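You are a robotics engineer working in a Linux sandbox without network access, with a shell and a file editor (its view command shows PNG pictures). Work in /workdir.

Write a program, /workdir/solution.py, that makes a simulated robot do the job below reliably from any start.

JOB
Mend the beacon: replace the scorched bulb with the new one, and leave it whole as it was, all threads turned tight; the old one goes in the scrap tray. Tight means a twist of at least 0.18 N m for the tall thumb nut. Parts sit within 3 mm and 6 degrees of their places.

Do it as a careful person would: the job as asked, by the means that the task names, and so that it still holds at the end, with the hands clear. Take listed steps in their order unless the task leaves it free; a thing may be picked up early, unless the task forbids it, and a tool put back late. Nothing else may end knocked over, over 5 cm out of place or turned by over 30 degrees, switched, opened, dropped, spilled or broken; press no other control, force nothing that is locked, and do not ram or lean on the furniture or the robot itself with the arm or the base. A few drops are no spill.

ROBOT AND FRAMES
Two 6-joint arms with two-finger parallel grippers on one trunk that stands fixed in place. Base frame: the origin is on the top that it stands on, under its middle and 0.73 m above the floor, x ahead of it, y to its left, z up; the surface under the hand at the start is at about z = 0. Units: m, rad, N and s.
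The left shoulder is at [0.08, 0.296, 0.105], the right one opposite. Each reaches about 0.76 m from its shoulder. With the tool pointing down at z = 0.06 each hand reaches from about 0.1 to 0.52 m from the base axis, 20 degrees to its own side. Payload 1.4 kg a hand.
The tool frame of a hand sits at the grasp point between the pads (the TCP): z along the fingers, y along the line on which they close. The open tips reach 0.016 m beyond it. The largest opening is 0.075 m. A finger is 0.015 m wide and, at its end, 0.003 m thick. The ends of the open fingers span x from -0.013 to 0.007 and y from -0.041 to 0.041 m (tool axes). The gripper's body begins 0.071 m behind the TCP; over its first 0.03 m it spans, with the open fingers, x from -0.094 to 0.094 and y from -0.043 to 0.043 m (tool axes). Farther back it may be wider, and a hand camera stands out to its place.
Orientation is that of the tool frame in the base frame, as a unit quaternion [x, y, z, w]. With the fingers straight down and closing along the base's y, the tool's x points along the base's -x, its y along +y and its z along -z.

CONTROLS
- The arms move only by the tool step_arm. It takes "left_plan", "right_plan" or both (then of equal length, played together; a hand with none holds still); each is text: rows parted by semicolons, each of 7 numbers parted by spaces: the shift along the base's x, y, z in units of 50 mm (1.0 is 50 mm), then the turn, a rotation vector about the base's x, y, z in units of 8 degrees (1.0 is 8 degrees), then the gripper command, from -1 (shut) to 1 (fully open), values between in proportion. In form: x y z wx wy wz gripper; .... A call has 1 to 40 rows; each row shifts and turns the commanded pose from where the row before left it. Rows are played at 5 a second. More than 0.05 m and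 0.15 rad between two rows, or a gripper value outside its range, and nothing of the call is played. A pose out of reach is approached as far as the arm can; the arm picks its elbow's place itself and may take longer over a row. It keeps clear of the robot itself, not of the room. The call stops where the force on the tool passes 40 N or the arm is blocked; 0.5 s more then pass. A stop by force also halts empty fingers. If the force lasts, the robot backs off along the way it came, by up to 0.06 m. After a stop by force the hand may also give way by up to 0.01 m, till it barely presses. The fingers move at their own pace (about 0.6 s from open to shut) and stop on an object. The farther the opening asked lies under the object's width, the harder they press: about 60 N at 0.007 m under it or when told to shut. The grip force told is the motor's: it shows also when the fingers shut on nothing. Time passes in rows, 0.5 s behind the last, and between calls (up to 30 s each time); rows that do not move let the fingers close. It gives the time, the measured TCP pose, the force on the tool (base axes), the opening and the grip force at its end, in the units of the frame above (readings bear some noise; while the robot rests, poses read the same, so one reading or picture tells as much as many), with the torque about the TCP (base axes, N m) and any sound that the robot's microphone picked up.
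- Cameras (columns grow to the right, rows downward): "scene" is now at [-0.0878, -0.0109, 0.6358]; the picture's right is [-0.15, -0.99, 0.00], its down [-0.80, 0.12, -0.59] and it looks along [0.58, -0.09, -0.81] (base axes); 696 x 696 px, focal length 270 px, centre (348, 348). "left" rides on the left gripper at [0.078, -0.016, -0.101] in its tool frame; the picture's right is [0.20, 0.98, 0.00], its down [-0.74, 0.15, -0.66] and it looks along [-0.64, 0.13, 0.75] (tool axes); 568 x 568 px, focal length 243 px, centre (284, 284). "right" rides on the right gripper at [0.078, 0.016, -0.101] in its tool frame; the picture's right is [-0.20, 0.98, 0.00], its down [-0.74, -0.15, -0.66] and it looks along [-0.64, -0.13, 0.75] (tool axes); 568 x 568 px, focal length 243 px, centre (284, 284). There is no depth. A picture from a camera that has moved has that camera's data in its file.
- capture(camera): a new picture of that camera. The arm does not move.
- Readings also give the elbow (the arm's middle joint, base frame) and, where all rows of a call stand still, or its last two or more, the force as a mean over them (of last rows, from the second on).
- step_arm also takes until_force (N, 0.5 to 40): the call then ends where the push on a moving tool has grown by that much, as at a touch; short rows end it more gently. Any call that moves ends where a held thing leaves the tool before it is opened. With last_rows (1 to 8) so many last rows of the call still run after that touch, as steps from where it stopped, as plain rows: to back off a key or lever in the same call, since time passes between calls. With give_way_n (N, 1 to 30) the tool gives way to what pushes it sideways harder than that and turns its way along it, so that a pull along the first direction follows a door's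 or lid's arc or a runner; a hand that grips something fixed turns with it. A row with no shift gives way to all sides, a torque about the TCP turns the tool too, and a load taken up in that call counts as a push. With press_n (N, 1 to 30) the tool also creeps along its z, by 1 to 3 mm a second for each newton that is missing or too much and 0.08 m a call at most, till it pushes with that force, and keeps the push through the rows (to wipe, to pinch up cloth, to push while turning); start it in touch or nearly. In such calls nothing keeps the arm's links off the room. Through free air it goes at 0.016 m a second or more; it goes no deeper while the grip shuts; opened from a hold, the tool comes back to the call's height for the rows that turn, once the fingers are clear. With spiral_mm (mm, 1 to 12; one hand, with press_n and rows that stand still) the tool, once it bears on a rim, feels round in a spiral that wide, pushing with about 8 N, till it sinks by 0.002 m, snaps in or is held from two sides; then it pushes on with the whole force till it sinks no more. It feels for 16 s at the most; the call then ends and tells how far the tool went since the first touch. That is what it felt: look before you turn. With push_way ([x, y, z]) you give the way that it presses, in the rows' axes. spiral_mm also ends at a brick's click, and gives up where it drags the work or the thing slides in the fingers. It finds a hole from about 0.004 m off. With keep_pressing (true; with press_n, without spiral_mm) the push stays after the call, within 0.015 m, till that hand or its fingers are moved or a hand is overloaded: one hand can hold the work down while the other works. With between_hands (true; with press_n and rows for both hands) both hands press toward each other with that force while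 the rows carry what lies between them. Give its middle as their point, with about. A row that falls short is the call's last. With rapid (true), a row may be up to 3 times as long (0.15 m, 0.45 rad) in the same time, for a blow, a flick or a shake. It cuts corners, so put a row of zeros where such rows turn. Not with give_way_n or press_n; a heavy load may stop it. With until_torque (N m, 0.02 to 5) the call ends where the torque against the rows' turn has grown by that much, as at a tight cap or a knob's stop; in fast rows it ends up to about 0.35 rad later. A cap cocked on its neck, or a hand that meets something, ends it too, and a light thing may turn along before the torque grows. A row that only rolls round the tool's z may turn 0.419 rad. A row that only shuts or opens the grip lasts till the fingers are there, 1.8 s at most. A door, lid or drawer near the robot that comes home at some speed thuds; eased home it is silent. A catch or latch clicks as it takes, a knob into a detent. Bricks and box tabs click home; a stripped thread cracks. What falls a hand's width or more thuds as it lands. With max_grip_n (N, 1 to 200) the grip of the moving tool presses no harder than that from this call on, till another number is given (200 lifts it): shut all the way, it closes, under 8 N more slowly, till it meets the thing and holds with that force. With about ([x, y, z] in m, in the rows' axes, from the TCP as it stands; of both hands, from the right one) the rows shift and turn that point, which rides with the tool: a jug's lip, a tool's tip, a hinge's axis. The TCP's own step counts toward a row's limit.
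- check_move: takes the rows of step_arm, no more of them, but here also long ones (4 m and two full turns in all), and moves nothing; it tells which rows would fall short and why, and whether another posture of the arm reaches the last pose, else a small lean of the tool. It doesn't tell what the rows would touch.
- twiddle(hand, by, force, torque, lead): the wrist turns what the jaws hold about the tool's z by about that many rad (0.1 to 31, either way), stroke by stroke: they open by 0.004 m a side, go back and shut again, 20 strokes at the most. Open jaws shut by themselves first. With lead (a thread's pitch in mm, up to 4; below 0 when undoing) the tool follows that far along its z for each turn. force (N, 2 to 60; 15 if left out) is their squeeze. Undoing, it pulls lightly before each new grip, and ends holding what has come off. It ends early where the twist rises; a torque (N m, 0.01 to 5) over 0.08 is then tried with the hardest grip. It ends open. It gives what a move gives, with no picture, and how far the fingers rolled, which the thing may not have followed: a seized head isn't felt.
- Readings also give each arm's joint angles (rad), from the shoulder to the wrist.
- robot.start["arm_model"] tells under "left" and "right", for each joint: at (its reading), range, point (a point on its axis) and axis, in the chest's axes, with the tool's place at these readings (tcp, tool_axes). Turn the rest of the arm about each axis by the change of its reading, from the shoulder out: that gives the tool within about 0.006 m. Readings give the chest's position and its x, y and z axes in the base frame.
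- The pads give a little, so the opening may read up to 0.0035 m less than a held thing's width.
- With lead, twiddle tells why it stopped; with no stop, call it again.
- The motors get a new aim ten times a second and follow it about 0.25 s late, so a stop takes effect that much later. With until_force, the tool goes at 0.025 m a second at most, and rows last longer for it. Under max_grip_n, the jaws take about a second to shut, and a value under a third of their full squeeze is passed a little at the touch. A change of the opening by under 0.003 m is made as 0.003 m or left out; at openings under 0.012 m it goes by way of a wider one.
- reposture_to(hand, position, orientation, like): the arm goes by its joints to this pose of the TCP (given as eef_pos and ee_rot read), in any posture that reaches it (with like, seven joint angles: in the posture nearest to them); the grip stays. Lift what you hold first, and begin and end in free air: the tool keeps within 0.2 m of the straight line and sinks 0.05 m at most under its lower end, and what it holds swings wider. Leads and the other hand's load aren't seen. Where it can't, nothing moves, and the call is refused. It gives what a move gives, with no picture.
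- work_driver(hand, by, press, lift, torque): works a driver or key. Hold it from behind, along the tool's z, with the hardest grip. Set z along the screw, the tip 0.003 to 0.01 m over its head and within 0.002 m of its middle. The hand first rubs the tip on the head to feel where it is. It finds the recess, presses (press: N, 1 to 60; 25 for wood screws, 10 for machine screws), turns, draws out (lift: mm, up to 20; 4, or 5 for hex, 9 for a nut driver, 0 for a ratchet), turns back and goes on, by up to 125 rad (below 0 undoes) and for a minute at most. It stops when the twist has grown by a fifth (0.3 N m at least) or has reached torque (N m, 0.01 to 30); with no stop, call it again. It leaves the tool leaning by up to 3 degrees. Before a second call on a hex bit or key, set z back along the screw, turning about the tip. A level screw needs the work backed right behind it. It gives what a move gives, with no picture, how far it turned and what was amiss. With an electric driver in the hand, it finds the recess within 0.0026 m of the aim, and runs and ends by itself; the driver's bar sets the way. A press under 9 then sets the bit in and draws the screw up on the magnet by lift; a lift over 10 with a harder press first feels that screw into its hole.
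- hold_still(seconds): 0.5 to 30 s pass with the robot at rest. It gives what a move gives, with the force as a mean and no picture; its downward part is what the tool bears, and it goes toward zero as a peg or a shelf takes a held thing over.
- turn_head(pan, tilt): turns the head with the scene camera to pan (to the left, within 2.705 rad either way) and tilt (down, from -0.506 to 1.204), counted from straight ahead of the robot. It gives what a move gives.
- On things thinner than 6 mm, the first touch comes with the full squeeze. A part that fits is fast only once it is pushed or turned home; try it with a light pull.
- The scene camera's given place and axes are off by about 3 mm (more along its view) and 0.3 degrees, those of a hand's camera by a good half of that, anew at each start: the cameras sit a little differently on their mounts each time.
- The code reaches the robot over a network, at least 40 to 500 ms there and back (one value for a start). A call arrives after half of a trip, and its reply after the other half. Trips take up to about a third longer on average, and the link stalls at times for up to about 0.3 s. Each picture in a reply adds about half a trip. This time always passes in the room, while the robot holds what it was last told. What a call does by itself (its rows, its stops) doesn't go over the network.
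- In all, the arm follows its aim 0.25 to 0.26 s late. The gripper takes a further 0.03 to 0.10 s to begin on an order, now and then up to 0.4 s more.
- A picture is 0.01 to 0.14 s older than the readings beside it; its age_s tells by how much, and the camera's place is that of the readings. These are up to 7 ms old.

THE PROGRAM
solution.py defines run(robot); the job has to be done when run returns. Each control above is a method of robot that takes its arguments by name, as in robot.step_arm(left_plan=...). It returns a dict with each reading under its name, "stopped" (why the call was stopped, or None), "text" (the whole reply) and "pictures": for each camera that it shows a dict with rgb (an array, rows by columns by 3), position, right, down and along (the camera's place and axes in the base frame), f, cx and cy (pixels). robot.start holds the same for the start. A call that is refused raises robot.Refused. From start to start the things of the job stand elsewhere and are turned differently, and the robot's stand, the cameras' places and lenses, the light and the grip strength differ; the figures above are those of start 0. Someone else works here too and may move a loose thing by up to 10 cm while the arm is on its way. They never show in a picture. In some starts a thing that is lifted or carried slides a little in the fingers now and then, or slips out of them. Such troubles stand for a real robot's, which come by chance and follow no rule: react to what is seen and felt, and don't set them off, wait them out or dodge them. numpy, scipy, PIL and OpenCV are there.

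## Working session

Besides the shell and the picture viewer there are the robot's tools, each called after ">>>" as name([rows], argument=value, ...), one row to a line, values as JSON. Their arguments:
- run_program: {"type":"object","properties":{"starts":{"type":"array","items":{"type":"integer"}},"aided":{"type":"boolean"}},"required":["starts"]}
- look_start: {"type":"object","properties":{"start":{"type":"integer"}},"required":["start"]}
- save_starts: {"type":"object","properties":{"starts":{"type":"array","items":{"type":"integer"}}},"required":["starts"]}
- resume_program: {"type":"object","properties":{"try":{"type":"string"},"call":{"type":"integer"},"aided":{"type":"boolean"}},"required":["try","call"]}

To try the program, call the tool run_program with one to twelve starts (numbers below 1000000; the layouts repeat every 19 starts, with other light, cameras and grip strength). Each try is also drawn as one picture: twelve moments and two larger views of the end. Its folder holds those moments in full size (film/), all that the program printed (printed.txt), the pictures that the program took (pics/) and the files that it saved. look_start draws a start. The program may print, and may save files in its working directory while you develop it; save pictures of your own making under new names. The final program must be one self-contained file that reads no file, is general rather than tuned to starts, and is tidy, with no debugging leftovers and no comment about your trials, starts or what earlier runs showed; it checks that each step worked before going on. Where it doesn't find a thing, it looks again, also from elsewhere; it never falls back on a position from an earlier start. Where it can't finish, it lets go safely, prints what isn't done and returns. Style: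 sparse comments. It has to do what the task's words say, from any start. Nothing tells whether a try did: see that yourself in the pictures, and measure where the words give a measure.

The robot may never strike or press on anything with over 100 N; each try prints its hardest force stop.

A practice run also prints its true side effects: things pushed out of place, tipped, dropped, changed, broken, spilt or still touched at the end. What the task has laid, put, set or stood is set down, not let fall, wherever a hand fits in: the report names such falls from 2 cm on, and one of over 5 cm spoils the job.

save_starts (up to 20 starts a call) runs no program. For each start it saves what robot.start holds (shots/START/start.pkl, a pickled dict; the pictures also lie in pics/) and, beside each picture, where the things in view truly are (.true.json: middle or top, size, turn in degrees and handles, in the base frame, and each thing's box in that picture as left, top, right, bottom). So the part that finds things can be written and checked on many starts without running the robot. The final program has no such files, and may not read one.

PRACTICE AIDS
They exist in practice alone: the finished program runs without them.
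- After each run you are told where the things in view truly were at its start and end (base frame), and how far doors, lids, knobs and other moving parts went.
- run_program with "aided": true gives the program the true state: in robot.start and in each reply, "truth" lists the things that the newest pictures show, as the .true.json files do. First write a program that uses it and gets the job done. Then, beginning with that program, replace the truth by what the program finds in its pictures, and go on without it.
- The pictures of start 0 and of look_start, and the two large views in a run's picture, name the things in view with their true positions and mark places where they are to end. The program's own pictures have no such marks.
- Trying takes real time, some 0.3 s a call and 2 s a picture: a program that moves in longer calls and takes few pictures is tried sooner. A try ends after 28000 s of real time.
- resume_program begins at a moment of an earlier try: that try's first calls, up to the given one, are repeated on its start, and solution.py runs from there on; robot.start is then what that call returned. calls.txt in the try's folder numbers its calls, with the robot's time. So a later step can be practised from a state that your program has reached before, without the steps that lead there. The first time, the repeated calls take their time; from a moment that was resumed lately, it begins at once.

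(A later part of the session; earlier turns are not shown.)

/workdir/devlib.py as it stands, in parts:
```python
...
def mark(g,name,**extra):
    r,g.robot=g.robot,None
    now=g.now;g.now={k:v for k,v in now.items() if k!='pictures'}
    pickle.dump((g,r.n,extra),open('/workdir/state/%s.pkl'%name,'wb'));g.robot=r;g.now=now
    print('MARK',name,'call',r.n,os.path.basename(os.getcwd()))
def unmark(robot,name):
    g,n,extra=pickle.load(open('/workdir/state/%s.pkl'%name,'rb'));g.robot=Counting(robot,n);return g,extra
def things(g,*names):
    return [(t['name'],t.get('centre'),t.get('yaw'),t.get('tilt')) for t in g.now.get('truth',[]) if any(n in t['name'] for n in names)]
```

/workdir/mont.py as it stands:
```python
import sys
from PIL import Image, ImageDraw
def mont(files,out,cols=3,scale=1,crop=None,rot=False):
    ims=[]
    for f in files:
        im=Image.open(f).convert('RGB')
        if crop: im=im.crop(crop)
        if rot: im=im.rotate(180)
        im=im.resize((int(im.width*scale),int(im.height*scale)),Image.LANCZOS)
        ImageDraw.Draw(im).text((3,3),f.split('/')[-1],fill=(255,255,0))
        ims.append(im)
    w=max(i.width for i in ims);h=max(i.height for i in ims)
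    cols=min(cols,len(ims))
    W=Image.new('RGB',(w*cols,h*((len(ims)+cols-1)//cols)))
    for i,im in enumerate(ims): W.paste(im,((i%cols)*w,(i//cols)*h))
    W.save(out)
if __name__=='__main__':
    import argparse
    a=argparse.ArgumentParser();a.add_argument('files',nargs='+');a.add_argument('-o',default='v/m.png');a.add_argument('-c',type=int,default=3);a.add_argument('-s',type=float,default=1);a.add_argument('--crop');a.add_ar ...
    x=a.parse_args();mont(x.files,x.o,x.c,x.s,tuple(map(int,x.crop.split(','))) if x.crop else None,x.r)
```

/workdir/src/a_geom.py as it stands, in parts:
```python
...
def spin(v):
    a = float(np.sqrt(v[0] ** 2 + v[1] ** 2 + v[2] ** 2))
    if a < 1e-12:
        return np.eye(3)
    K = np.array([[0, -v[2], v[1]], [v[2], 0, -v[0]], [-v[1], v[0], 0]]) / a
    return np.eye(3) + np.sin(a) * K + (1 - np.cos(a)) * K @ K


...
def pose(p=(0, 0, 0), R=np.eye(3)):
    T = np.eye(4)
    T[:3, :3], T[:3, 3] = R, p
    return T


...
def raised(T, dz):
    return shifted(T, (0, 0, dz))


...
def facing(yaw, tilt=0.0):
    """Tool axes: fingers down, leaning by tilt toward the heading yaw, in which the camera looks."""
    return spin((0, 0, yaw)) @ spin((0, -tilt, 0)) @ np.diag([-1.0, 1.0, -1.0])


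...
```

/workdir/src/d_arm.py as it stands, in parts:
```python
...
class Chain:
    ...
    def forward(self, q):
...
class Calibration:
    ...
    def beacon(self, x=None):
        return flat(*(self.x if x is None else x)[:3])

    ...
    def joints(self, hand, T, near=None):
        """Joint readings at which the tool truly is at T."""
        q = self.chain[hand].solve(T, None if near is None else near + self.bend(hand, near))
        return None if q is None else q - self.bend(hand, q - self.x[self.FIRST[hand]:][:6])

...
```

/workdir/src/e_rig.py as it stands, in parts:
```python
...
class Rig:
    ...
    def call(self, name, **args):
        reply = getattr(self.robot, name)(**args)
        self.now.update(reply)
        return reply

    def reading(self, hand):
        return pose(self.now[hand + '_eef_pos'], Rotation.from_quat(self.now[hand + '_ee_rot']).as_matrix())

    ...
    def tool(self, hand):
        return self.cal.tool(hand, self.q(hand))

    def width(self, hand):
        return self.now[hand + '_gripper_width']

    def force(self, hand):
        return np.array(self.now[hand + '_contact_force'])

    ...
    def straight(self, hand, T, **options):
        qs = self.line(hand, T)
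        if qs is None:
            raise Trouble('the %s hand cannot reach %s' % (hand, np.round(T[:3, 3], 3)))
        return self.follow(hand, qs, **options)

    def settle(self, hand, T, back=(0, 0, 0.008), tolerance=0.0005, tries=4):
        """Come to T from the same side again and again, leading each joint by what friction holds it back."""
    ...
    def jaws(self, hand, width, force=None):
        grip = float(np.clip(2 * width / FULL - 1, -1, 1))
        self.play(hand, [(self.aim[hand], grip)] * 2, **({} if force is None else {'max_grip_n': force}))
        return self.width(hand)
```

>>> resume_program(try="008_start2", call=225, aided=true)

```text
start 2: the program ran to its end; ended at 714 s after 153 calls; force stops 0; side effects: beacon guard is still touched; picture: runs/009_start2/film.png
truly, at the start (base frame, m): red lens middle [0.24, 0.01, 0.055], turned -90.0 degrees; wire guard middle [0.24, 0.01, 0.067], turned -90.0 degrees; new bulb middle [0.161, -0.125, 0.01], turned -11.0 degrees; tall thumb nut middle [0.24, 0.074, 0.049], turned -90.0 degrees; tall thumb nut middle [0.24, -0.054, 0.049], turned -90.0 degrees; scrap tray inside top [0.35, -0.19, 0.004], turned -90.0 degrees; standby battery middle [0.34, 0.405, 0.029], turned -90.0 degrees; scrap tray middle [0.35, -0.19, 0.013], turned -90.0 degrees; standby battery middle [0.34, 0.465, 0.029], turned -90.0 degrees; red clamp bar middle [0.225, 0.425, 0.005], turned -90.0 degrees; clear fuse cover middle [0.135, 0.43, 0.015], turned -90.0 degrees; leaflet middle [0.516, -0.007, 0.133], turned -89.0 degrees; brass thumb nut middle [0.135, 0.53, 0.009], turned 90.0 degrees; brass thumb nut middle [0.135, 0.59, 0.009], turned 90.0 degrees; leaflet middle [0.529, 0.7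, 0.133], turned -90.0 degrees
truly, at the end (base frame, m): red lens middle [0.24, 0.01, 0.055], turned -90.0 degrees; wire guard middle [0.239, 0.008, 0.121], turned -91.0 degrees; new bulb middle [0.161, -0.125, 0.01], turned -11.0 degrees; tall thumb nut middle [0.24, 0.169, 0.014], turned -134.0 degrees; tall thumb nut middle [0.241, -0.169, 0.014], turned -17.0 degrees; scrap tray inside top [0.35, -0.19, 0.004], turned -90.0 degrees; standby battery middle [0.34, 0.405, 0.029], turned -90.0 degrees; red clamp bar middle [0.225, 0.425, 0.005], turned -90.0 degrees; clear fuse cover middle [0.135, 0.43, 0.015], turned -90.0 degrees; standby battery middle [0.34, 0.465, 0.029], turned -90.0 degrees; scrap tray middle [0.35, -0.19, 0.013], turned -90.0 degrees; leaflet middle [0.516, -0.007, 0.133], turned -89.0 degrees; brass thumb nut middle [0.135, 0.53, 0.009], turned 90.0 degrees; brass thumb nut middle [0.135, 0.59, 0.009], turned 90.0 degrees
  go [ 0.34  0.88 -6.4  -0.48  0.29  0.15] [0.6 1.8 0.9] None
  go [ 0.49  0.12 -3.31 -0.02 -0.19  0.15] [-0.9 -0.7  1. ] None
  go [ 1.49  0.33 -1.21 -0.02 -0.19  0.15] [0.1 0.3 3. ] None
  go [ 0.63 -1.9  -8.08 -0.49  0.4   0.04] [-0.6  0.  -1.6] None
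[('red lens', [0.24, 0.01, 0.055], -90.0, 0), ('wire guard', [0.24, 0.01, 0.067], -90.0, 0), ('new bulb', [0.161, -0.125, 0.01], -11.0, 90), ('tall thumb nut', [0.24, 0.074, 0.049], -90.0, 0), ('tall thumb nut', [0.241, -0.169, 0.014], -17.0, 0)]
  go [ 1.22  0.11 -6.86  0.    0.48  0.54] [-1.2  0.7 -1.2] None
  go [ 0.25  1.46 -0.56  0.21 -0.13  0.09] [-4.4  5.  -4.3] None
[ 0.24  0.67  0.35 -0.24 -0.09  0.14]
24 0.00031859798928343674
25 0.00019244246631508477
26 0.0004902116491333208
27 0.006269904502337442
  go [ 0.57  0.29 -1.03  0.25  0.14 -0.08] [ 0.7 -0.5 -1.1] None
  go [ 0.25 -1.21  1.68  0.21 -0.06  0.24] [ 0.8 -0.9  1. ] None
  go [-1.44 -1.02  2.84  0.03 -0.25  0.14] [ 0.5 -0.2  1.3] None
  go [-0.77 -1.11  3.86  0.04 -0.25  0.14] [0.1 0.  2.2] None
  go [-1.27  0.14 -0.38  0.25  0.06  0.13] [-2.4  0.3 -4.1] None
[('red lens', [0.24, 0.01, 0.055], -90.0, 0), ('wire guard', [0.24, 0.01, 0.067], -90.0, 0), ('new bulb', [0.161, -0.125, 0.01], -11.0, 90), ('tall thumb nut', [0.24, 0.169, 0.014], -134.0, 0), ('tall thumb nut', [0.241, -0.169, 0.014], -17.0, 0)]
  go [-0.35  0.11 -0.27  0.01 -0.27 -0.51] [ 1.3 -0.2 -0.3] None
MARK d call 363 009_start2
  go [ 0.33 -3.72 -7.02 -0.24 -0.33 -0.29] [-2.2 -4.5 -4.5] None
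  go [ 0.81 -2.91 -7.09  0.16 -0.24  0.11] [-1.4 -3.9 -1.2] None
[-0.73 -0.38 -0.95 -0.1   0.14 -0.02]
0.0165
  go [ 0.81 -0.32 -8.44 -0.15  0.26 -0.  ] [-1.2 -1.2 -1.3] None
  go [ 0.59 -1.84 -9.39 -0.22  0.35  0.1 ] [-1.4 -1.7 -2.3] None
[('red lens', [0.24, 0.01, 0.055], -90.0, 0), ('wire guard', [0.239, 0.008, 0.121], -91.0, 1)]
MARK e call 378 009_start2
```

```bash
cd /workdir; sed -i 's/g.robot=Counting(robot,n);return g,extra/g.robot=Counting(robot,n);g.aim={h:g.q(h) for h in HANDS};return g,extra/' devlib.py; python mont.py $(ls runs/009_start2/pics/*t.png | tail -6) -o v/m.png -c 3 -s 1.6 --crop 120,100,450,400 -r
```

```text
(no output)
```

View /workdir/v/m.png

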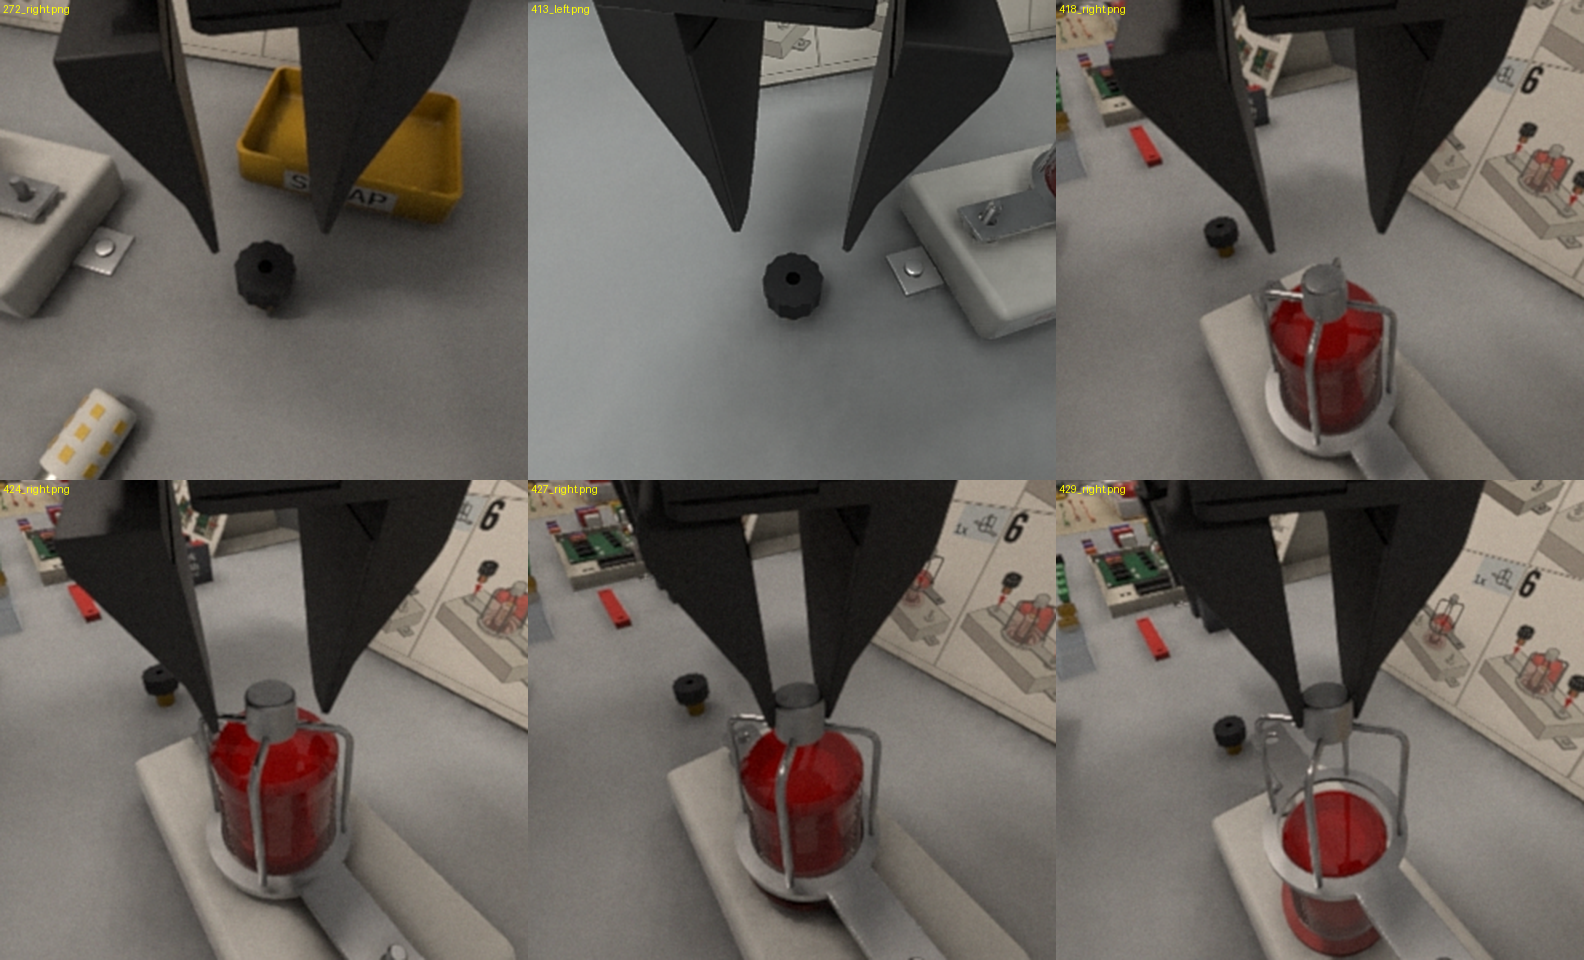

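```bash
cd /workdir; cat > exp.py <<'EOF'
from devlib import *
class X:
    def __init__(s,g): s.g=g;s.LOG=[]
    def look(s,h,tag=''):
        g=s.g;v=g.look(h);s.LOG.append((tag,v.name,v.rgb,v.T,v.f,v.c,getattr(v,'q',None),g.width(h) if h!='scene' else 0,g.now.get('truth')));pickle.dump(s.LOG,open('log.pkl','wb'));return v
    def go(s,h,T,**k):
        g=s.g;r=g.straight(h,T,**k);print('  go',gap(T,g.tool(h))*U,g.force(h),r['stopped'])
    def park(s,h,T):
        g=s.g;s.go(h,raised(T,g.tool(h)[2,3]-T[2,3]));s.go(h,raised(T,.01));s.go(h,raised(T,-.004),speed=.003);g.jaws(h,min(.075,g.width(h)+.012));s.go(h,raised(T,.05));s.look(h,'parked')
def pinch(p,R,depth=.011): return pose(np.array(p)-R[:,2]*depth,R)
EOF
cat > solution.py <<'EOF'
import sys; sys.path.insert(0,'/workdir')
from exp import *
def run(robot):
    g,_=unmark(robot,'e');cal=g.cal;h='right';B=cal.beacon();c=B[:3,3];x=X(g);go=x.go;g.lead[h]*=0
    T=g.tool(h);go(h,raised(T,.008));T=g.tool(h)
    P=pose((.20,-.27,.1075-.032),spin((0,0,-1.2))@T[:3,:3])
    go(h,pose((.22,-.15,T[2,3]),spin((0,0,-.3))@T[:3,:3]));x.park(h,P);print(things(g,'guard'))
    R=facing(1.05,.25);g.jaws(h,.065)
    go(h,pose((.22,-.17,.14),facing(.6,.25)))
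    for yaw,d in((1.05,(-.02,-.03,.12)),(.3,(-.02,-.03,.12)),(1.9,(0,-.03,.12))):
        go(h,pose(c+d,facing(yaw,.25)));x.look(h,'lens')
    K=pinch(c+(0,0,.064),R,.004);go(h,raised(K,.05));print(g.settle(h,K)*U);x.look(h,'at lens');print(g.jaws(h,0,15),g.now[h+'_gripper_force'])
    go(h,raised(K,.02),speed=.005);x.look(h,'lens up');go(h,raised(K,.065),speed=.01);x.look(h,'lens up');x.look('scene');print(things(g,'lens','diff'))
    g.lead[h]*=0
    x.park(h,pinch((.15,-.19,.036),facing(.8,.25),.004));print(things(g,'lens','diff'))
    go(h,pose((.2,-.15,.13),facing(.8,.25)))
    for yaw,d in((1.05,(-.02,-.03,.11)),(.3,(-.02,-.03,.11)),(1.9,(0,-.03,.11)),(1.05,(0,0,.11)),(1.05,(.01,.02,.11))):
        go(h,pose(c+d,facing(yaw,.15)));x.look(h,'diffuser')
    print([t for t in g.now['truth'] if 'lens' not in t['name'] and abs(t.get('centre',[9,9])[1]-c[1])<.02])
    mark(g,'f')
EOF
```

```text
(no output)
```

>>> resume_program(try="009_start2", call=378, aided=true)

```text
start 2: the program ran to its end; ended at 780 s after 43 calls; force stops 0; side effects: none; picture: runs/010_start2/film.png
truly, at the start (base frame, m): red lens middle [0.24, 0.01, 0.055], turned -90.0 degrees; wire guard middle [0.24, 0.01, 0.067], turned -90.0 degrees; new bulb middle [0.161, -0.125, 0.01], turned -11.0 degrees; tall thumb nut middle [0.24, 0.074, 0.049], turned -90.0 degrees; tall thumb nut middle [0.24, -0.054, 0.049], turned -90.0 degrees; scrap tray inside top [0.35, -0.19, 0.004], turned -90.0 degrees; standby battery middle [0.34, 0.405, 0.029], turned -90.0 degrees; scrap tray middle [0.35, -0.19, 0.013], turned -90.0 degrees; standby battery middle [0.34, 0.465, 0.029], turned -90.0 degrees; red clamp bar middle [0.225, 0.425, 0.005], turned -90.0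 degrees; clear fuse cover middle [0.135, 0.43, 0.015], turned -90.0 degrees; leaflet middle [0.516, -0.007, 0.133], turned -89.0 degrees; brass thumb nut middle [0.135, 0.53, 0.009], turned 90.0 degrees; brass thumb nut middle [0.135, 0.59, 0.009], turned 90.0 degrees; leaflet middle [0.529, 0.7, 0.133], turned -90.0 degrees
truly, at the end (base frame, m): clear diffuser middle [0.24, 0.01, 0.052], turned -90.0 degrees; red lens middle [0.149, -0.184, 0.027], turned -106.0 degrees; wire guard middle [0.2, -0.264, 0.036], turned -160.0 degrees; new bulb middle [0.161, -0.125, 0.01], turned -11.0 degrees; tall thumb nut middle [0.24, 0.169, 0.014], turned -134.0 degrees; tall thumb nut middle [0.241, -0.169, 0.014], turned -17.0 degrees; scorched bulb middle [0.24, 0.01, 0.048], turned -90.0 degrees; scrap tray inside top [0.35, -0.19, 0.004], turned -90.0 degrees; standby battery middle [0.34, 0.405, 0.029], turned -90.0 degrees; red clamp bar middle [0.225, 0.425, 0.005], turned -90.0 degrees; clear fuse cover middle [0.135, 0.43, 0.015], turned -90.0 degrees; standby battery middle [0.34, 0.465, 0.029], turned -90.0 degrees; leaflet middle [0.516, -0.007, 0.133], turned -89.0 degrees; scrap tray middle [0.35, -0.19, 0.013], turned -90.0 degrees; brass thumb nut middle [0.135, 0.53, 0.009], turned 90.0 degrees; brass thumb nut middle [0.135, 0.59, 0.009], turned 90.0 degrees
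  go [ 0.1   0.09  0.26 -0.    0.   -0.  ] [-1.6 -2.9 -2.2] None
  go [ 0.87  2.59  0.59 -0.46  0.08 -0.23] [0.9 1.9 0.5] None
  go [ 0.99  2.84  1.64 -0.25  0.31  0.31] [1.5 1.8 0.5] None
  go [ 0.56  2.72  2.95 -0.17  0.17 -0.26] [ 0.7 -0.8  0.1] None
  go [-0.3   2.34  7.77 -0.17  0.17 -0.26] [0.1 1.1 7.3] None
  go [ 0.38  1.02  1.59 -0.15  0.29 -0.26] [ 0.3  0.7 -4. ] None
[('wire guard', [0.2, -0.264, 0.036], -160.0, 0)]
  go [ 1.03 -0.03  2.05 -0.33 -0.18 -0.85] [-0.6 -1.6 -1. ] None
  go [ 1.21  1.46  1.69 -0.34 -0.22 -0.91] [-0.5 -3.2 -1.3] None
  go [-0.4   2.14  2.62  0.19  0.17  0.01] [-0.7 -2.4 -0.7] None
  go [ 0.07  1.89  2.76 -0.13 -0.39 -0.44] [-2.1 -1.3 -0.5] None
  go [-0.03  0.04  2.44 -0.07  0.04  0.05] [-0.9 -2.2 -0.9] None
[ 0.05  0.38 -0.28  0.34 -0.04  0.01]
0.0471 11.1
  go [-0.05 -1.36 -6.66 -0.88  0.51  0.36] [-0.5 -1.4 -1.9] None
  go [-0.33 -0.36 -6.53 -0.83  0.41  0.35] [ 0.1 -1.1 -1.5] None
[('clear diffuser', [0.24, 0.01, 0.052], -90.0, 0), ('red lens', [0.24, 0.01, 0.115], -90.0, 1)]
  go [ 0.88  3.52 -0.9  -1.04  0.73  0.04] [1.8 6.7 1.5] None
  go [-0.14  4.78 26.95 -0.27  1.31 -0.95] [ 5.4 12.5  6.5] None
  go [-0.65  4.77 38.94 -0.14  1.39 -1.33] [4.7 7.2 4.1] None
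  go [-0.47  1.51 31.91 -1.28  1.29 -0.71] [ 2.9  1.6 -1.8] None
[('clear diffuser', [0.24, 0.01, 0.052], -90.0, 0), ('red lens', [0.149, -0.184, 0.027], -106.0, 0)]
  go [-0.44  2.74 36.59 -0.36 -0.23 -0.42] [-1.1  0.2  0.7] None
  go [ 2.07  1.   37.54  0.14 -0.37 -0.54] [-1.3 -2.  -2. ] None
  go [ 0.31  3.53 36.94  0.12  0.    0.34] [-0.9  1.6 -0.1] None
  go [ 1.82  0.29 37.7   0.04 -0.22 -0.61] [-0.8 -2.5  0.2] None
  go [ 0.8   1.24 38.68  0.12 -0.2  -0.17] [-0.4 -3.  -1.4] None
  go [ 0.71  1.77 38.19  0.15 -0.29 -0.28] [-2.2 -4.6 -2.4] None
[{'name': 'clear diffuser', 'centre': [0.24, 0.01, 0.052], 'size': [0.033, 0.033, 0.047], 'yaw': -90.0, 'tilt': 0, 'foot_top_z': [0.028, 0.075]}, {'name': 'scorched bulb', 'centre': [0.24, 0.01, 0.048], 'size': [0.02, 0.02, 0.04], 'yaw': -90.0, 'tilt': 0, 'foot_top_z': [0.028, 0.068]}, {'name': 'leaflet', 'centre': [0.516, -0.007, 0.133], 'size': [0.42, 0.193, 0.265], 'yaw': -89.0, 'tilt': 0, 'foot_top_z': [0.0, 0.265]}]
MARK f call 421 010_start2
```

```bash
cd /workdir; python mont.py $(ls runs/010_start2/pics/*t.png | tail -12) -o v/m.png -c 4 -s 1.4 --crop 120,100,450,400 -r
```

```text
(no output)
```

View /workdir/v/m.png

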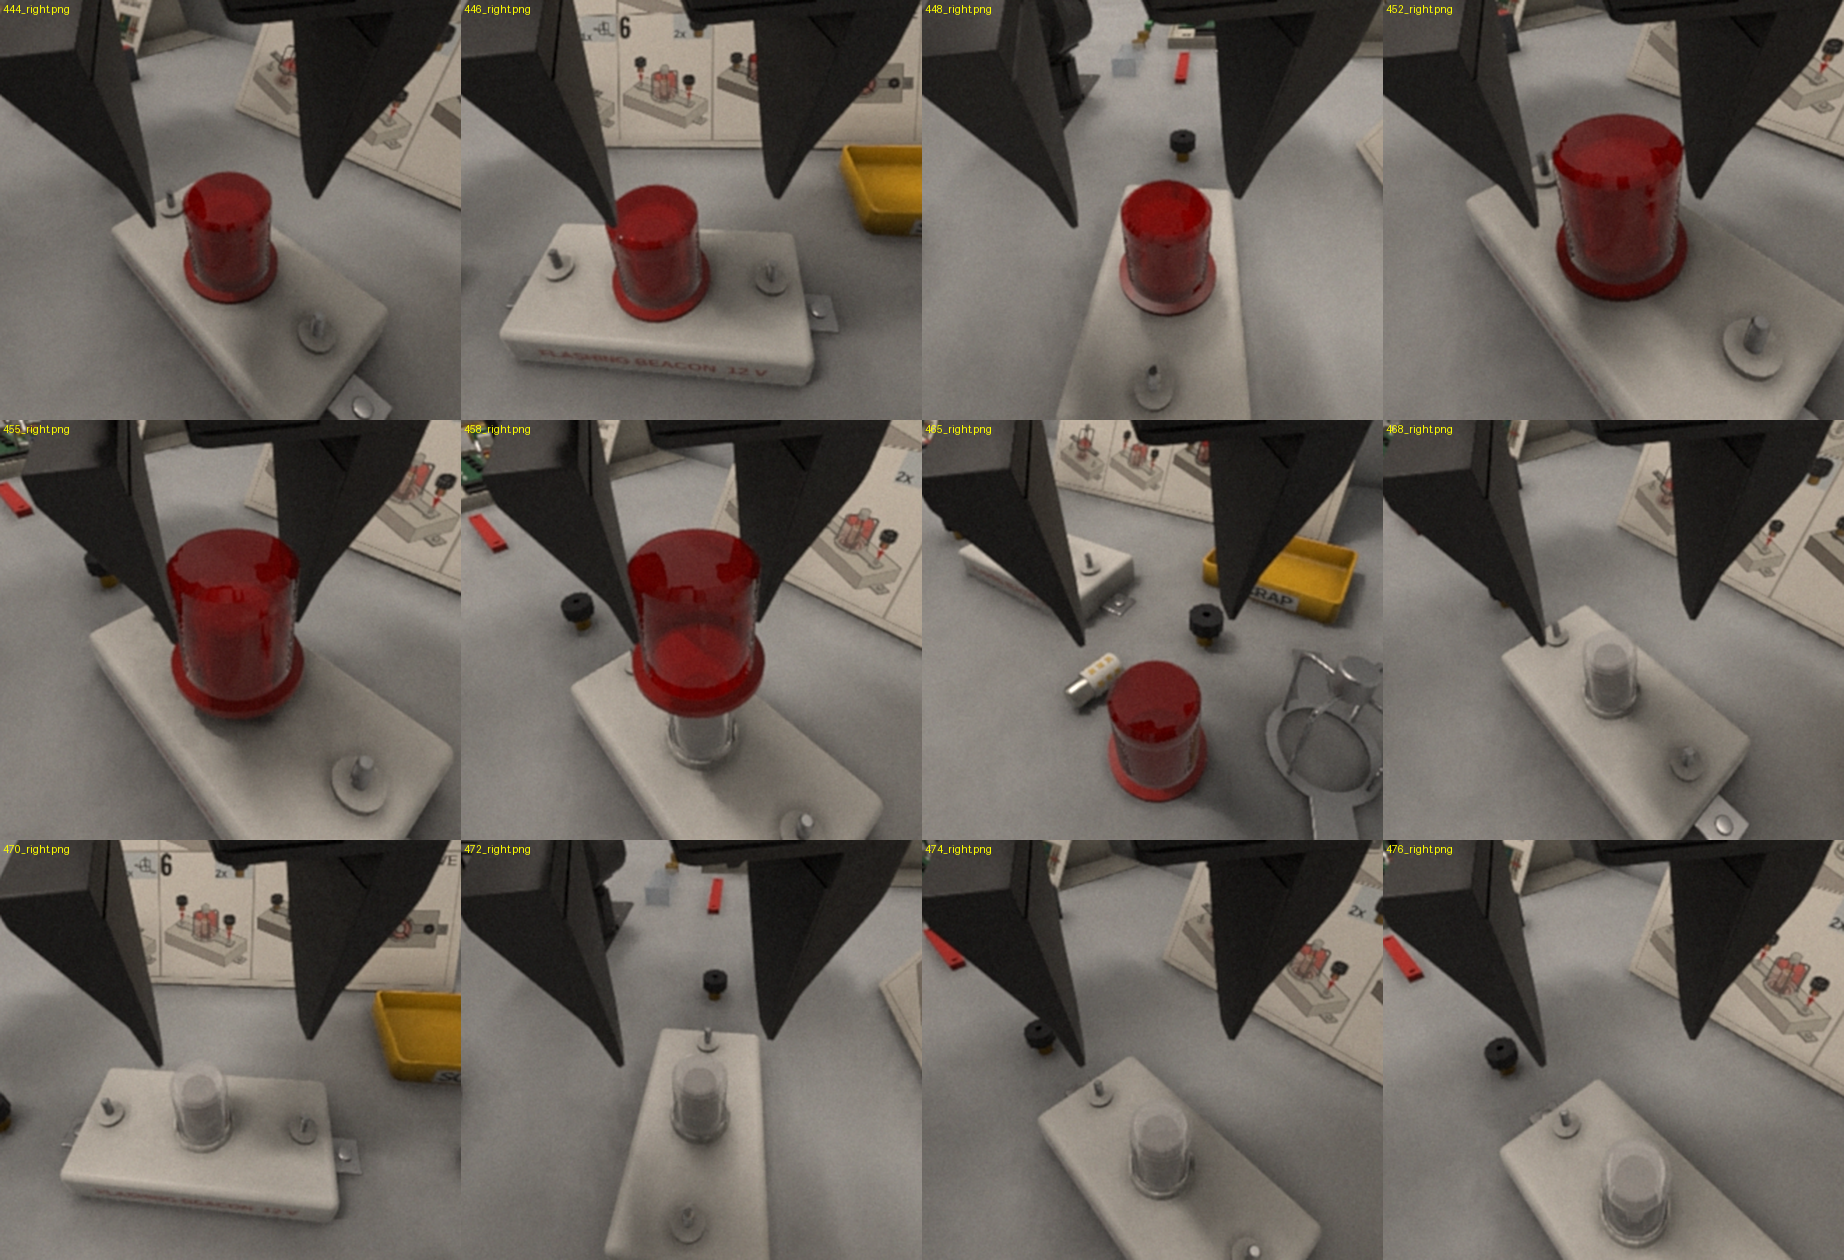

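```bash
cd /workdir; cat >> exp.py <<'EOF'
def plan_text(g,h,qs):
    P=[g.chain[h].forward(q)[0] for q in [g.aim[h]]+list(qs)]
    return ';'.join('%.4f %.4f %.4f %.4f %.4f %.4f %.4f'%(*gap(A,B)/ROW_UNITS,g.grip[h]) for A,B in zip(P,P[1:]))
_play=Rig.play
FR=[]
def play(s,hand,rows,**o):
    q0=s.aim[hand];r=_play(s,hand,rows,**o)
    FR.append((hand,[q0]+[q for q,_ in rows],s.q(hand),s.force(hand),s.width(hand),r['stopped']));pickle.dump(FR,open('fr.pkl','wb'))
    extra=[l for l in r['text'].split('\n') if not l.startswith(('t:','left_','right_','chest','head'))]
    if extra:print('   TEXT',extra)
    return r
Rig.play=play
EOF
cat > solution.py <<'EOF'
import sys; sys.path.insert(0,'/workdir')
from exp import *
def run(robot):
    g,_=unmark(robot,'f');cal=g.cal;h='right';B=cal.beacon();c=B[:3,3];x=X(g);go=x.go;g.lead[h]*=0
    T=g.reading(h);r=g.call('reposture_to',hand=h,position=list(T[:3,3]),orientation=list(Rotation.from_matrix(T[:3,:3]).as_quat()));print(r['text']);print(gap(T,g.reading(h))*U)
    for p,R in (((.15,-.19,.03),facing(.8,.25)),((.15,-.19,.03),facing(.8,0)),((.17,-.17,.03),facing(.8,.25)),((.2,-.15,.02),facing(.8,.8)),((.1,-.06,.02),facing(1.4,0))):
        r=g.call('check_move',right_plan=plan_text(g,h,[cal.joints(h,pose(p,R))]));print(p,r['text'],list(r))
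    R=facing(1.05,.15);g.jaws(h,.05)
    for yaw,d in((1.05,(-.02,-.03,.10)),(.3,(-.02,-.03,.10)),(1.9,(0,-.03,.10))):
        go(h,pose(c+d,facing(yaw,.15)));x.look(h,'diffuser')
    K=pinch(c+(0,0,.06),R,.004);go(h,raised(K,.04));print(g.settle(h,K)*U);x.look(h,'at diff');print(g.jaws(h,0,10),g.now[h+'_gripper_force']);g.lead[h]*=0
    go(h,raised(K,.02),speed=.005);x.look(h,'diff up');go(h,raised(K,.055),speed=.01);x.look(h,'diff up');print(things(g,'diff','bulb'))
    P=pinch((.27,-.105,.032),facing(.8,.15),.004);go(h,raised(P,.08));x.look(h,'diff held');x.park(h,P);print(things(g,'diff'));x.look('scene')
    go(h,raised(P,.08));g.jaws(h,.05)
    for yaw,d in((1.05,(-.02,-.03,.09)),(.3,(-.02,-.03,.09)),(1.9,(0,-.03,.09)),(1.05,(0,0,.09))):
        go(h,pose(c+d,facing(yaw,.15)));x.look(h,'bulb')
    mark(g,'g')
    K=pinch(c+(0,0,.058),facing(1.05),.008);g.jaws(h,.035);go(h,raised(K,.02));print(g.settle(h,K)*U);x.look(h,'at bulb');print(g.jaws(h,0,15),g.now[h+'_gripper_force']);g.lead[h]*=0
    for dz in (3,6,9,12,16,20,25,30,40):
        go(h,raised(K,dz/1e3),speed=.005)
    x.look(h,'bulb up');print(things(g,'bulb'))
    mark(g,'h')
EOF
```

```text
(no output)
```

>>> resume_program(try="010_start2", call=421, aided=true)

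```text
start 2: the program ran to its end; ended at 860 s after 61 calls; force stops 0; side effects: beacon bulb old is still touched; picture: runs/011_start2/film.png
truly, at the start (base frame, m): red lens middle [0.24, 0.01, 0.055], turned -90.0 degrees; wire guard middle [0.24, 0.01, 0.067], turned -90.0 degrees; new bulb middle [0.161, -0.125, 0.01], turned -11.0 degrees; tall thumb nut middle [0.24, 0.074, 0.049], turned -90.0 degrees; tall thumb nut middle [0.24, -0.054, 0.049], turned -90.0 degrees; scrap tray inside top [0.35, -0.19, 0.004], turned -90.0 degrees; standby battery middle [0.34, 0.405, 0.029], turned -90.0 degrees; scrap tray middle [0.35, -0.19, 0.013], turned -90.0 degrees; standby battery middle [0.34, 0.465, 0.029], turned -90.0 degrees; red clamp bar middle [0.225, 0.425, 0.005], turned -90.0 degrees; clear fuse cover middle [0.135, 0.43, 0.015], turned -90.0 degrees; leaflet middle [0.516, -0.007, 0.133], turned -89.0 degrees; brass thumb nut middle [0.135, 0.53, 0.009], turned 90.0 degrees; brass thumb nut middle [0.135, 0.59, 0.009], turned 90.0 degrees; leaflet middle [0.529, 0.7, 0.133], turned -90.0 degrees
truly, at the end (base frame, m): clear diffuser middle [0.271, -0.104, 0.024], turned -104.0 degrees; red lens middle [0.146, -0.181, 0.027], turned -107.0 degrees; wire guard middle [0.201, -0.264, 0.036], turned -159.0 degrees; new bulb middle [0.161, -0.125, 0.01], turned -11.0 degrees; tall thumb nut middle [0.24, 0.169, 0.014], turned -134.0 degrees; tall thumb nut middle [0.241, -0.169, 0.014], turned -17.0 degrees; scorched bulb middle [0.241, 0.011, 0.09], turned -90.0 degrees; scrap tray inside top [0.35, -0.19, 0.004], turned -90.0 degrees; standby battery middle [0.34, 0.405, 0.029], turned -90.0 degrees; red clamp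 bar middle [0.225, 0.425, 0.005], turned -90.0 degrees; clear fuse cover middle [0.135, 0.43, 0.015], turned -90.0 degrees; scrap tray middle [0.35, -0.19, 0.013], turned -90.0 degrees; standby battery middle [0.34, 0.465, 0.029], turned -90.0 degrees; leaflet middle [0.516, -0.007, 0.133], turned -89.0 degrees; brass thumb nut middle [0.135, 0.53, 0.009], turned 90.0 degrees; brass thumb nut middle [0.135, 0.59, 0.009], turned 90.0 degrees
  TEXT ["right joints allow a turn about the tool's z of: [1.222, -2.967]"]
  go [-0.57  1.18 -0.51  0.31  0.25  0.71] [-0.6  1.   0.6] None
   TEXT ["right joints allow a turn about the tool's z of: [2.967, -1.222]"]
  go [ 1.32 -1.47 -0.46  0.35 -0.03 -0.36] [-1.1 -1.3 -1.5] None
   TEXT ["right joints allow a turn about the tool's z of: [2.094, -2.094]"]
  go [0.   0.17 1.75 0.53 0.   0.01] [0.8 1.9 0.9] None
MARK g call 464 011_start2
   TEXT ["right joints allow a turn about the tool's z of: [2.094, -2.094]"]
   TEXT ["right joints allow a turn about the tool's z of: [2.094, -2.094]"]
  go [ 0.41 -0.69  0.71  0.32 -0.12  0.03] [-1.  -1.9 -1.5] None
   TEXT ["right joints allow a turn about the tool's z of: [2.094, -2.094]"]
   TEXT ["right joints allow a turn about the tool's z of: [2.094, -2.094]"]
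   TEXT ["right joints allow a turn about the tool's z of: [2.094, -2.094]"]
   TEXT ["right joints allow a turn about the tool's z of: [1.92, -2.094]"]
[0.41 0.95 2.28 0.36 0.08 0.27]
   TEXT ["right joints allow a turn about the tool's z of: [1.92, -2.094]"]
0.0186 15.4
   TEXT ["right joints allow a turn about the tool's z of: [1.92, -2.094]", 'heard: pop']
  go [-0.4  -0.53 -1.68 -0.25 -0.03  0.03] [ 0.2 -1.7 -1.4] None
   TEXT ["right joints allow a turn about the tool's z of: [2.094, -2.094]"]
  go [ 0.11  1.07 -1.03  0.05 -0.12  0.13] [2.7 2.7 0.3] None
   TEXT ["right joints allow a turn about the tool's z of: [1.92, -2.094]"]
  go [-0.69 -0.71 -2.57 -0.31  0.07  0.13] [-0.3 -0.7 -1.2] None
   TEXT ["right joints allow a turn about the tool's z of: [1.92, -2.094]"]
  go [-0.39  0.08 -2.79 -0.31  0.07  0.13] [ 0.3  0.1 -0.4] None
   TEXT ["right joints allow a turn about the tool's z of: [1.92, -2.094]"]
  go [-0.58  0.19 -3.38 -0.31  0.07  0.13] [ 0.2 -0.6 -1.3] None
   TEXT ["right joints allow a turn about the tool's z of: [1.92, -2.094]"]
  go [-0.68 -0.4  -3.96 -0.46  0.12  0.13] [-0.7 -1.4 -1.4] None
   TEXT ["right joints allow a turn about the tool's z of: [2.094, -2.094]"]
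  go [ 0.01 -0.31 -4.07 -0.41  0.02 -0.02] [ 0.4  0.  -1. ] None
   TEXT ["right joints allow a turn about the tool's z of: [2.094, -2.094]"]
  go [-0.28 -0.69 -4.55 -0.46  0.12  0.13] [ 0.1  0.1 -1.6] None
   TEXT ["right joints allow a turn about the tool's z of: [2.094, -2.094]"]
  go [ 0.43  0.21 -2.19 -0.1  -0.07  0.13] [-0.8 -1.4 -1.5] None
[('new bulb', [0.161, -0.125, 0.01], -11.0, 90), ('scorched bulb', [0.241, 0.011, 0.09], -90.0, 0)]
MARK h call 482 011_start2
```

```bash
cd /workdir; head -45 runs/011_start2/printed.txt | cut -c1-700;  python mont.py $(ls runs/011_start2/pics/*t.png | tail -14) -o v/m.png -c 5 -s 1.7 --crop 170,150,390,380 -r
```

```text
t: 780.8
left_eef_pos: [0.2506, 0.2504, 0.1315]
left_ee_rot: [0.03, 0.998, -0.017, 0.053]
left_contact_force: [0.4, 0.1, -0.5]
left_ft_torque: [-0.03, -0.04, -0.05]
left_gripper_width: 0.0366
left_gripper_force: 0.0
left_joint angles: [0.208, -0.222, 0.0, 1.984, 1.269, 1.555, 0.147]
left_elbow: [0.023, 0.3079, 0.363]
right_eef_pos: [0.2488, 0.0362, 0.151]
right_ee_rot: [-0.467, 0.879, 0.049, 0.077]
right_contact_force: [1.7, 3.5, 2.5]
right_ft_torque: [-0.05, 0.01, 0.02]
right_gripper_width: 0.0591
right_gripper_force: 0.1
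right_joint angles: [1.051, 0.468, 0.0, 1.126, 1.367, 1.571, 0.075]
right_elbow: [0.1289, -0.179, 0.341]
chest position: [0.0001, -0.0, 0.1052]
chest axes: [[1.0, 0.0, 0.0], [0.0, 1.0, 0.0], [0.0, 0.0, 1.0]]
head pan, tilt: [-0.079, 0.97]
[ 0.9  -0.5   0.7   0.2   0.09  0.17]
(0.15, -0.19, 0.03) right hand would fall short: row 1 (row 1: the arm would meet the robot's body; short by 0.033 m and 0.035 rad; no clear posture reaches the last pose from here; it does with the tool turned by [-0.192, -0.175, -0.07] rad about the base axes) ['stopped', 'text', 'right hand would fall short', 'truth', 'pictures']
(0.15, -0.19, 0.03) right hand would fall short: row 1 (row 1: the arm would meet the robot's body; short by 0.006 m and 0.0 rad; no clear posture reaches the last pose from here; it does with the tool turned by [-0.192, -0.175, 0.0] rad about the base axes) ['stopped', 'text', 'right hand would fall short', 'truth', 'pictures']
(0.17, -0.17, 0.03) right hand would fall short: row 1 (row 1: the arm would meet the robot's body; short by 0.011 m and 0.017 rad; no clear posture reaches the last pose from here; it does with the tool turned by [-0.192, -0.175, -0.07] rad about the base axes) ['stopped', 'text', 'right hand would fall short', 'truth', 'pictures']
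(0.2, -0.15, 0.02) right hand would fall short: row 1 (row 1: the arm would meet the robot's body; short by 0.044 m and 0.122 rad; no clear posture reaches the last pose from here; it does with the tool turned by [-0.279, -0.227, -0.384] rad about the base axes) ['stopped', 'text', 'right hand would fall short', 'truth', 'pictures']
(0.1, -0.06, 0.02) every row is in reach ['stopped', 'text', 'every row is in reach', 'truth', 'pictures']
   TEXT ["right joints allow a turn about the tool's z of: [1.92, -2.094]"]
   TEXT ["right joints allow a turn about the tool's z of: [2.094, -2.269]"]
  go [ 0.19  0.34 -1.61 -0.15  0.11 -0.16] [1.6 1.7 0.9] None
   TEXT ["right joints allow a turn about the tool's z of: [1.222, -2.967]"]
  go [-0.38  1.76 -1.09  0.   -0.01  0.45] [3.7 5.1 1.7] None
   TEXT ["right joints allow a turn about the tool's z of: [2.967, -1.222]"]
  go [ 1.93  0.22 -0.07  0.3  -0.28 -0.37] [ 0.4 -0.4 -0.2] None
   TEXT ["right joints allow a turn about the tool's z of: [2.094, -2.094]"]
  go [ 0.1  -0.61  0.84  0.22  0.09  0.1 ] [0.7 1.3 0.5] None
   TEXT ["right joints allow a turn about the tool's z of: [2.094, -2.094]"]
   TEXT ["right joints allow a turn about the tool's z of: [2.094, -2.094]"]
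   TEXT ["right joints allow a turn about the tool's z of: [2.094, -2.094]"]
   TEXT ["right joints allow a turn about the tool's z of: [2.094, -2.094]"]
[ 0.02  0.16  0.33 -0.02  0.    0.17]
   TEXT ["right joints allow a turn about the tool's z of: [2.094, -2.094]"]
0.0327 9.6
   TEXT ["right joints allow a turn about the tool's z of: [2.094, -2.094]"]
  go [-0.01 -0.14 -4.48 -0.24  0.24 -0.01] [-0.2  0.1 -1. ] None
   TEXT ["right joints allow a turn about the tool's z of: [2.094, -2.094]"]
```

View /workdir/v/m.png

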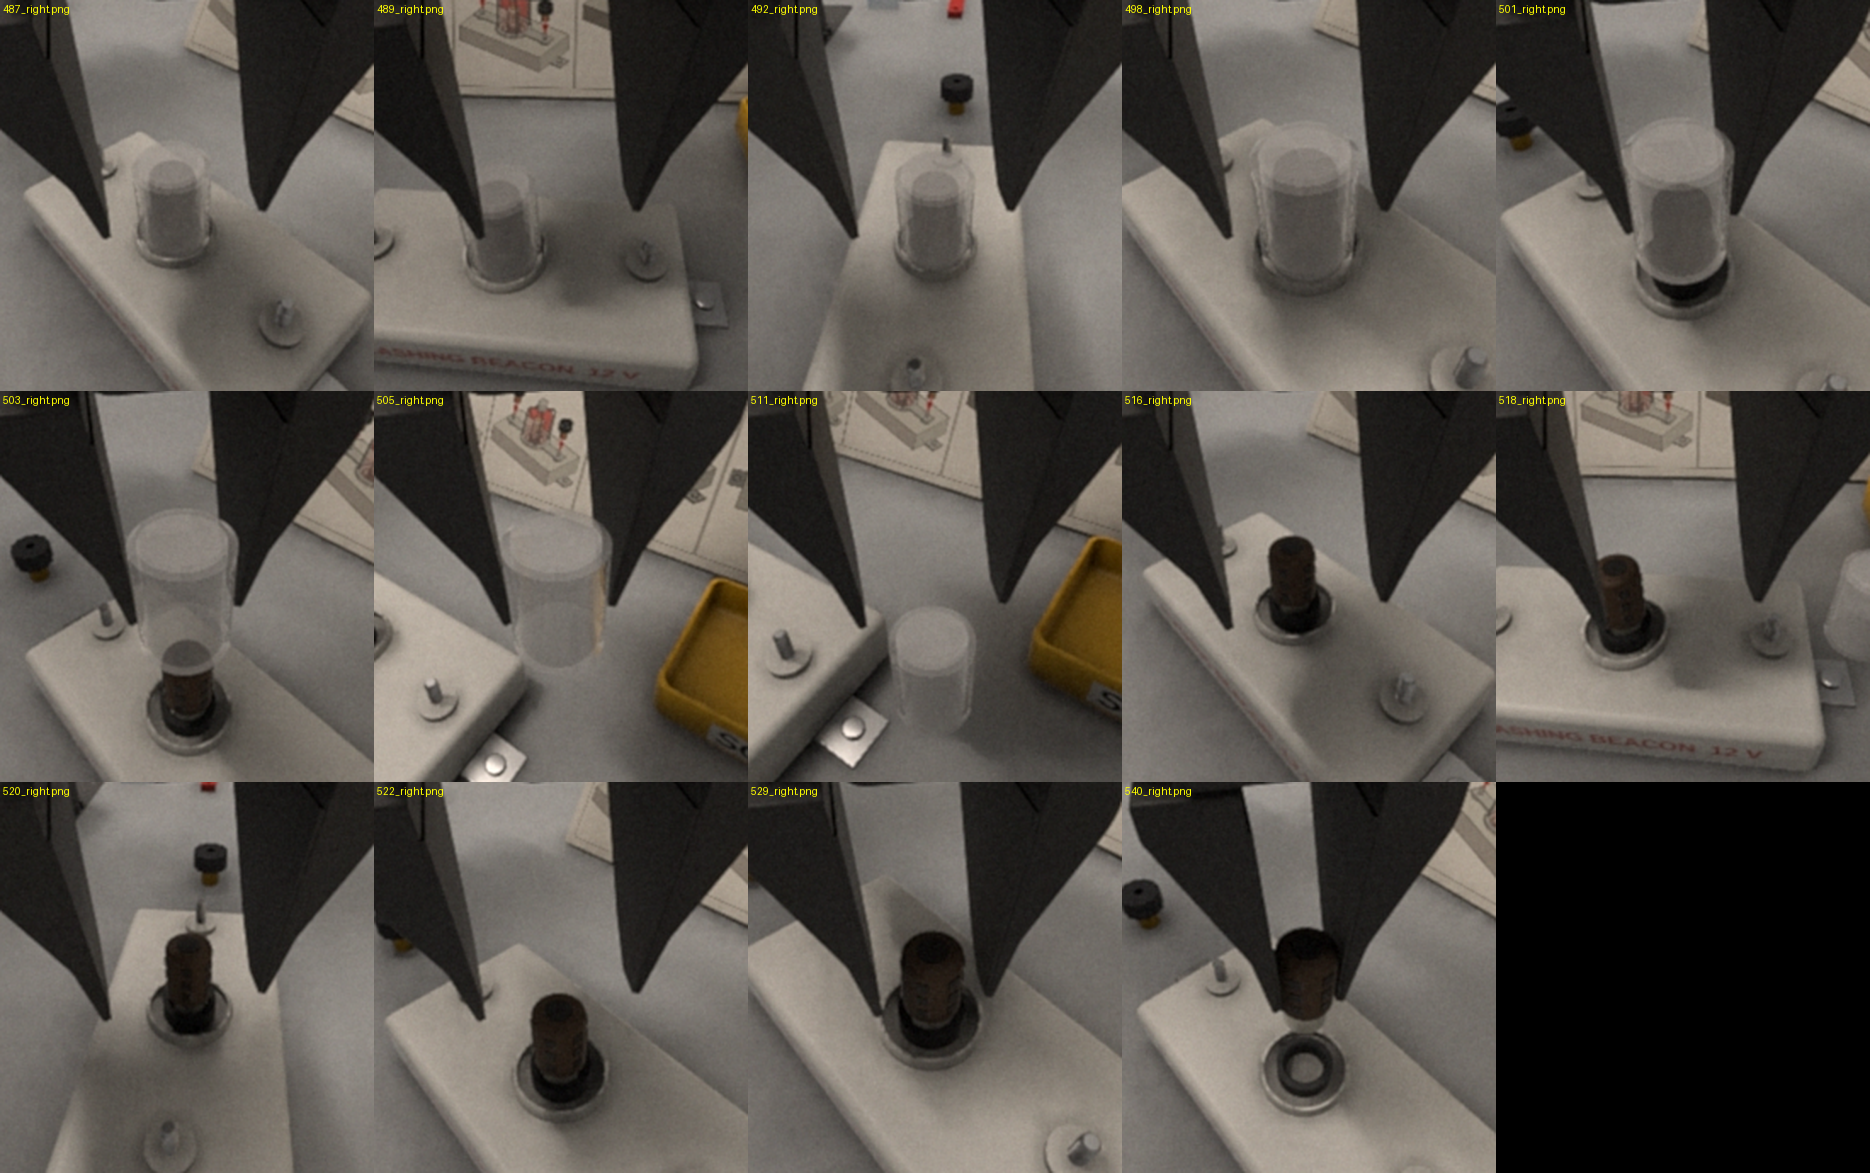

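```bash
cd /workdir; P=runs/011_start2/pics; python mont.py $P/540_right.png $P/529_right.png $P/501_right.png $P/498_right.png -o v/m.png -c 4 -s 5 --crop 235,170,335,310 -r; grep -v TEXT runs/011_start2/printed.txt | sed -n 33,50p | cut -c1-250; grep heard runs/011_start2/printed.txt
```

```text
  go [-0.01 -0.14 -4.48 -0.24  0.24 -0.01] [-0.2  0.1 -1. ] None
  go [ 0.11  0.18 -3.56 -0.19  0.13  0.09] [ 0.2 -0.4 -1. ] None
[('clear diffuser', [0.24, 0.011, 0.104], -90.0, 0), ('new bulb', [0.161, -0.125, 0.01], -11.0, 90), ('scorched bulb', [0.24, 0.01, 0.048], -90.0, 0)]
  go [-0.65  1.14 -1.66 -0.34  0.06 -0.02] [-4.3 -3.5 -3. ] None
  go [-0.65  1.14  0.1  -0.3  -0.05 -0.03] [0.8 0.9 0.4] None
  go [-0.81  1.27  4.44 -0.07 -0.33 -0.14] [0.3 1.2 0.8] None
  go [ 0.38 -0.12  2.25 -0.06 -0.32 -0.14] [0.  0.3 1.5] None
  go [-1.24 -1.42 -2.37 -0.33  0.06 -0.02] [0.1 0.2 0.5] None
[('clear diffuser', [0.271, -0.104, 0.024], -104.0, 0)]
  go [-0.76 -0.45 -3.54 -0.33  0.06 -0.02] [ 0.4 -0.2 -1.4] None
  go [-0.62 -2.44  1.02  0.17  0.02 -0.16] [-3.8 -6.  -3. ] None
  go [-0.57  1.18 -0.51  0.31  0.25  0.71] [-0.6  1.   0.6] None
  go [ 1.32 -1.47 -0.46  0.35 -0.03 -0.36] [-1.1 -1.3 -1.5] None
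  go [0.   0.17 1.75 0.53 0.   0.01] [0.8 1.9 0.9] None
MARK g call 464 011_start2
  go [ 0.41 -0.69  0.71  0.32 -0.12  0.03] [-1.  -1.9 -1.5] None
[0.41 0.95 2.28 0.36 0.08 0.27]
0.0186 15.4
   TEXT ["right joints allow a turn about the tool's z of: [1.92, -2.094]", 'heard: pop']
```

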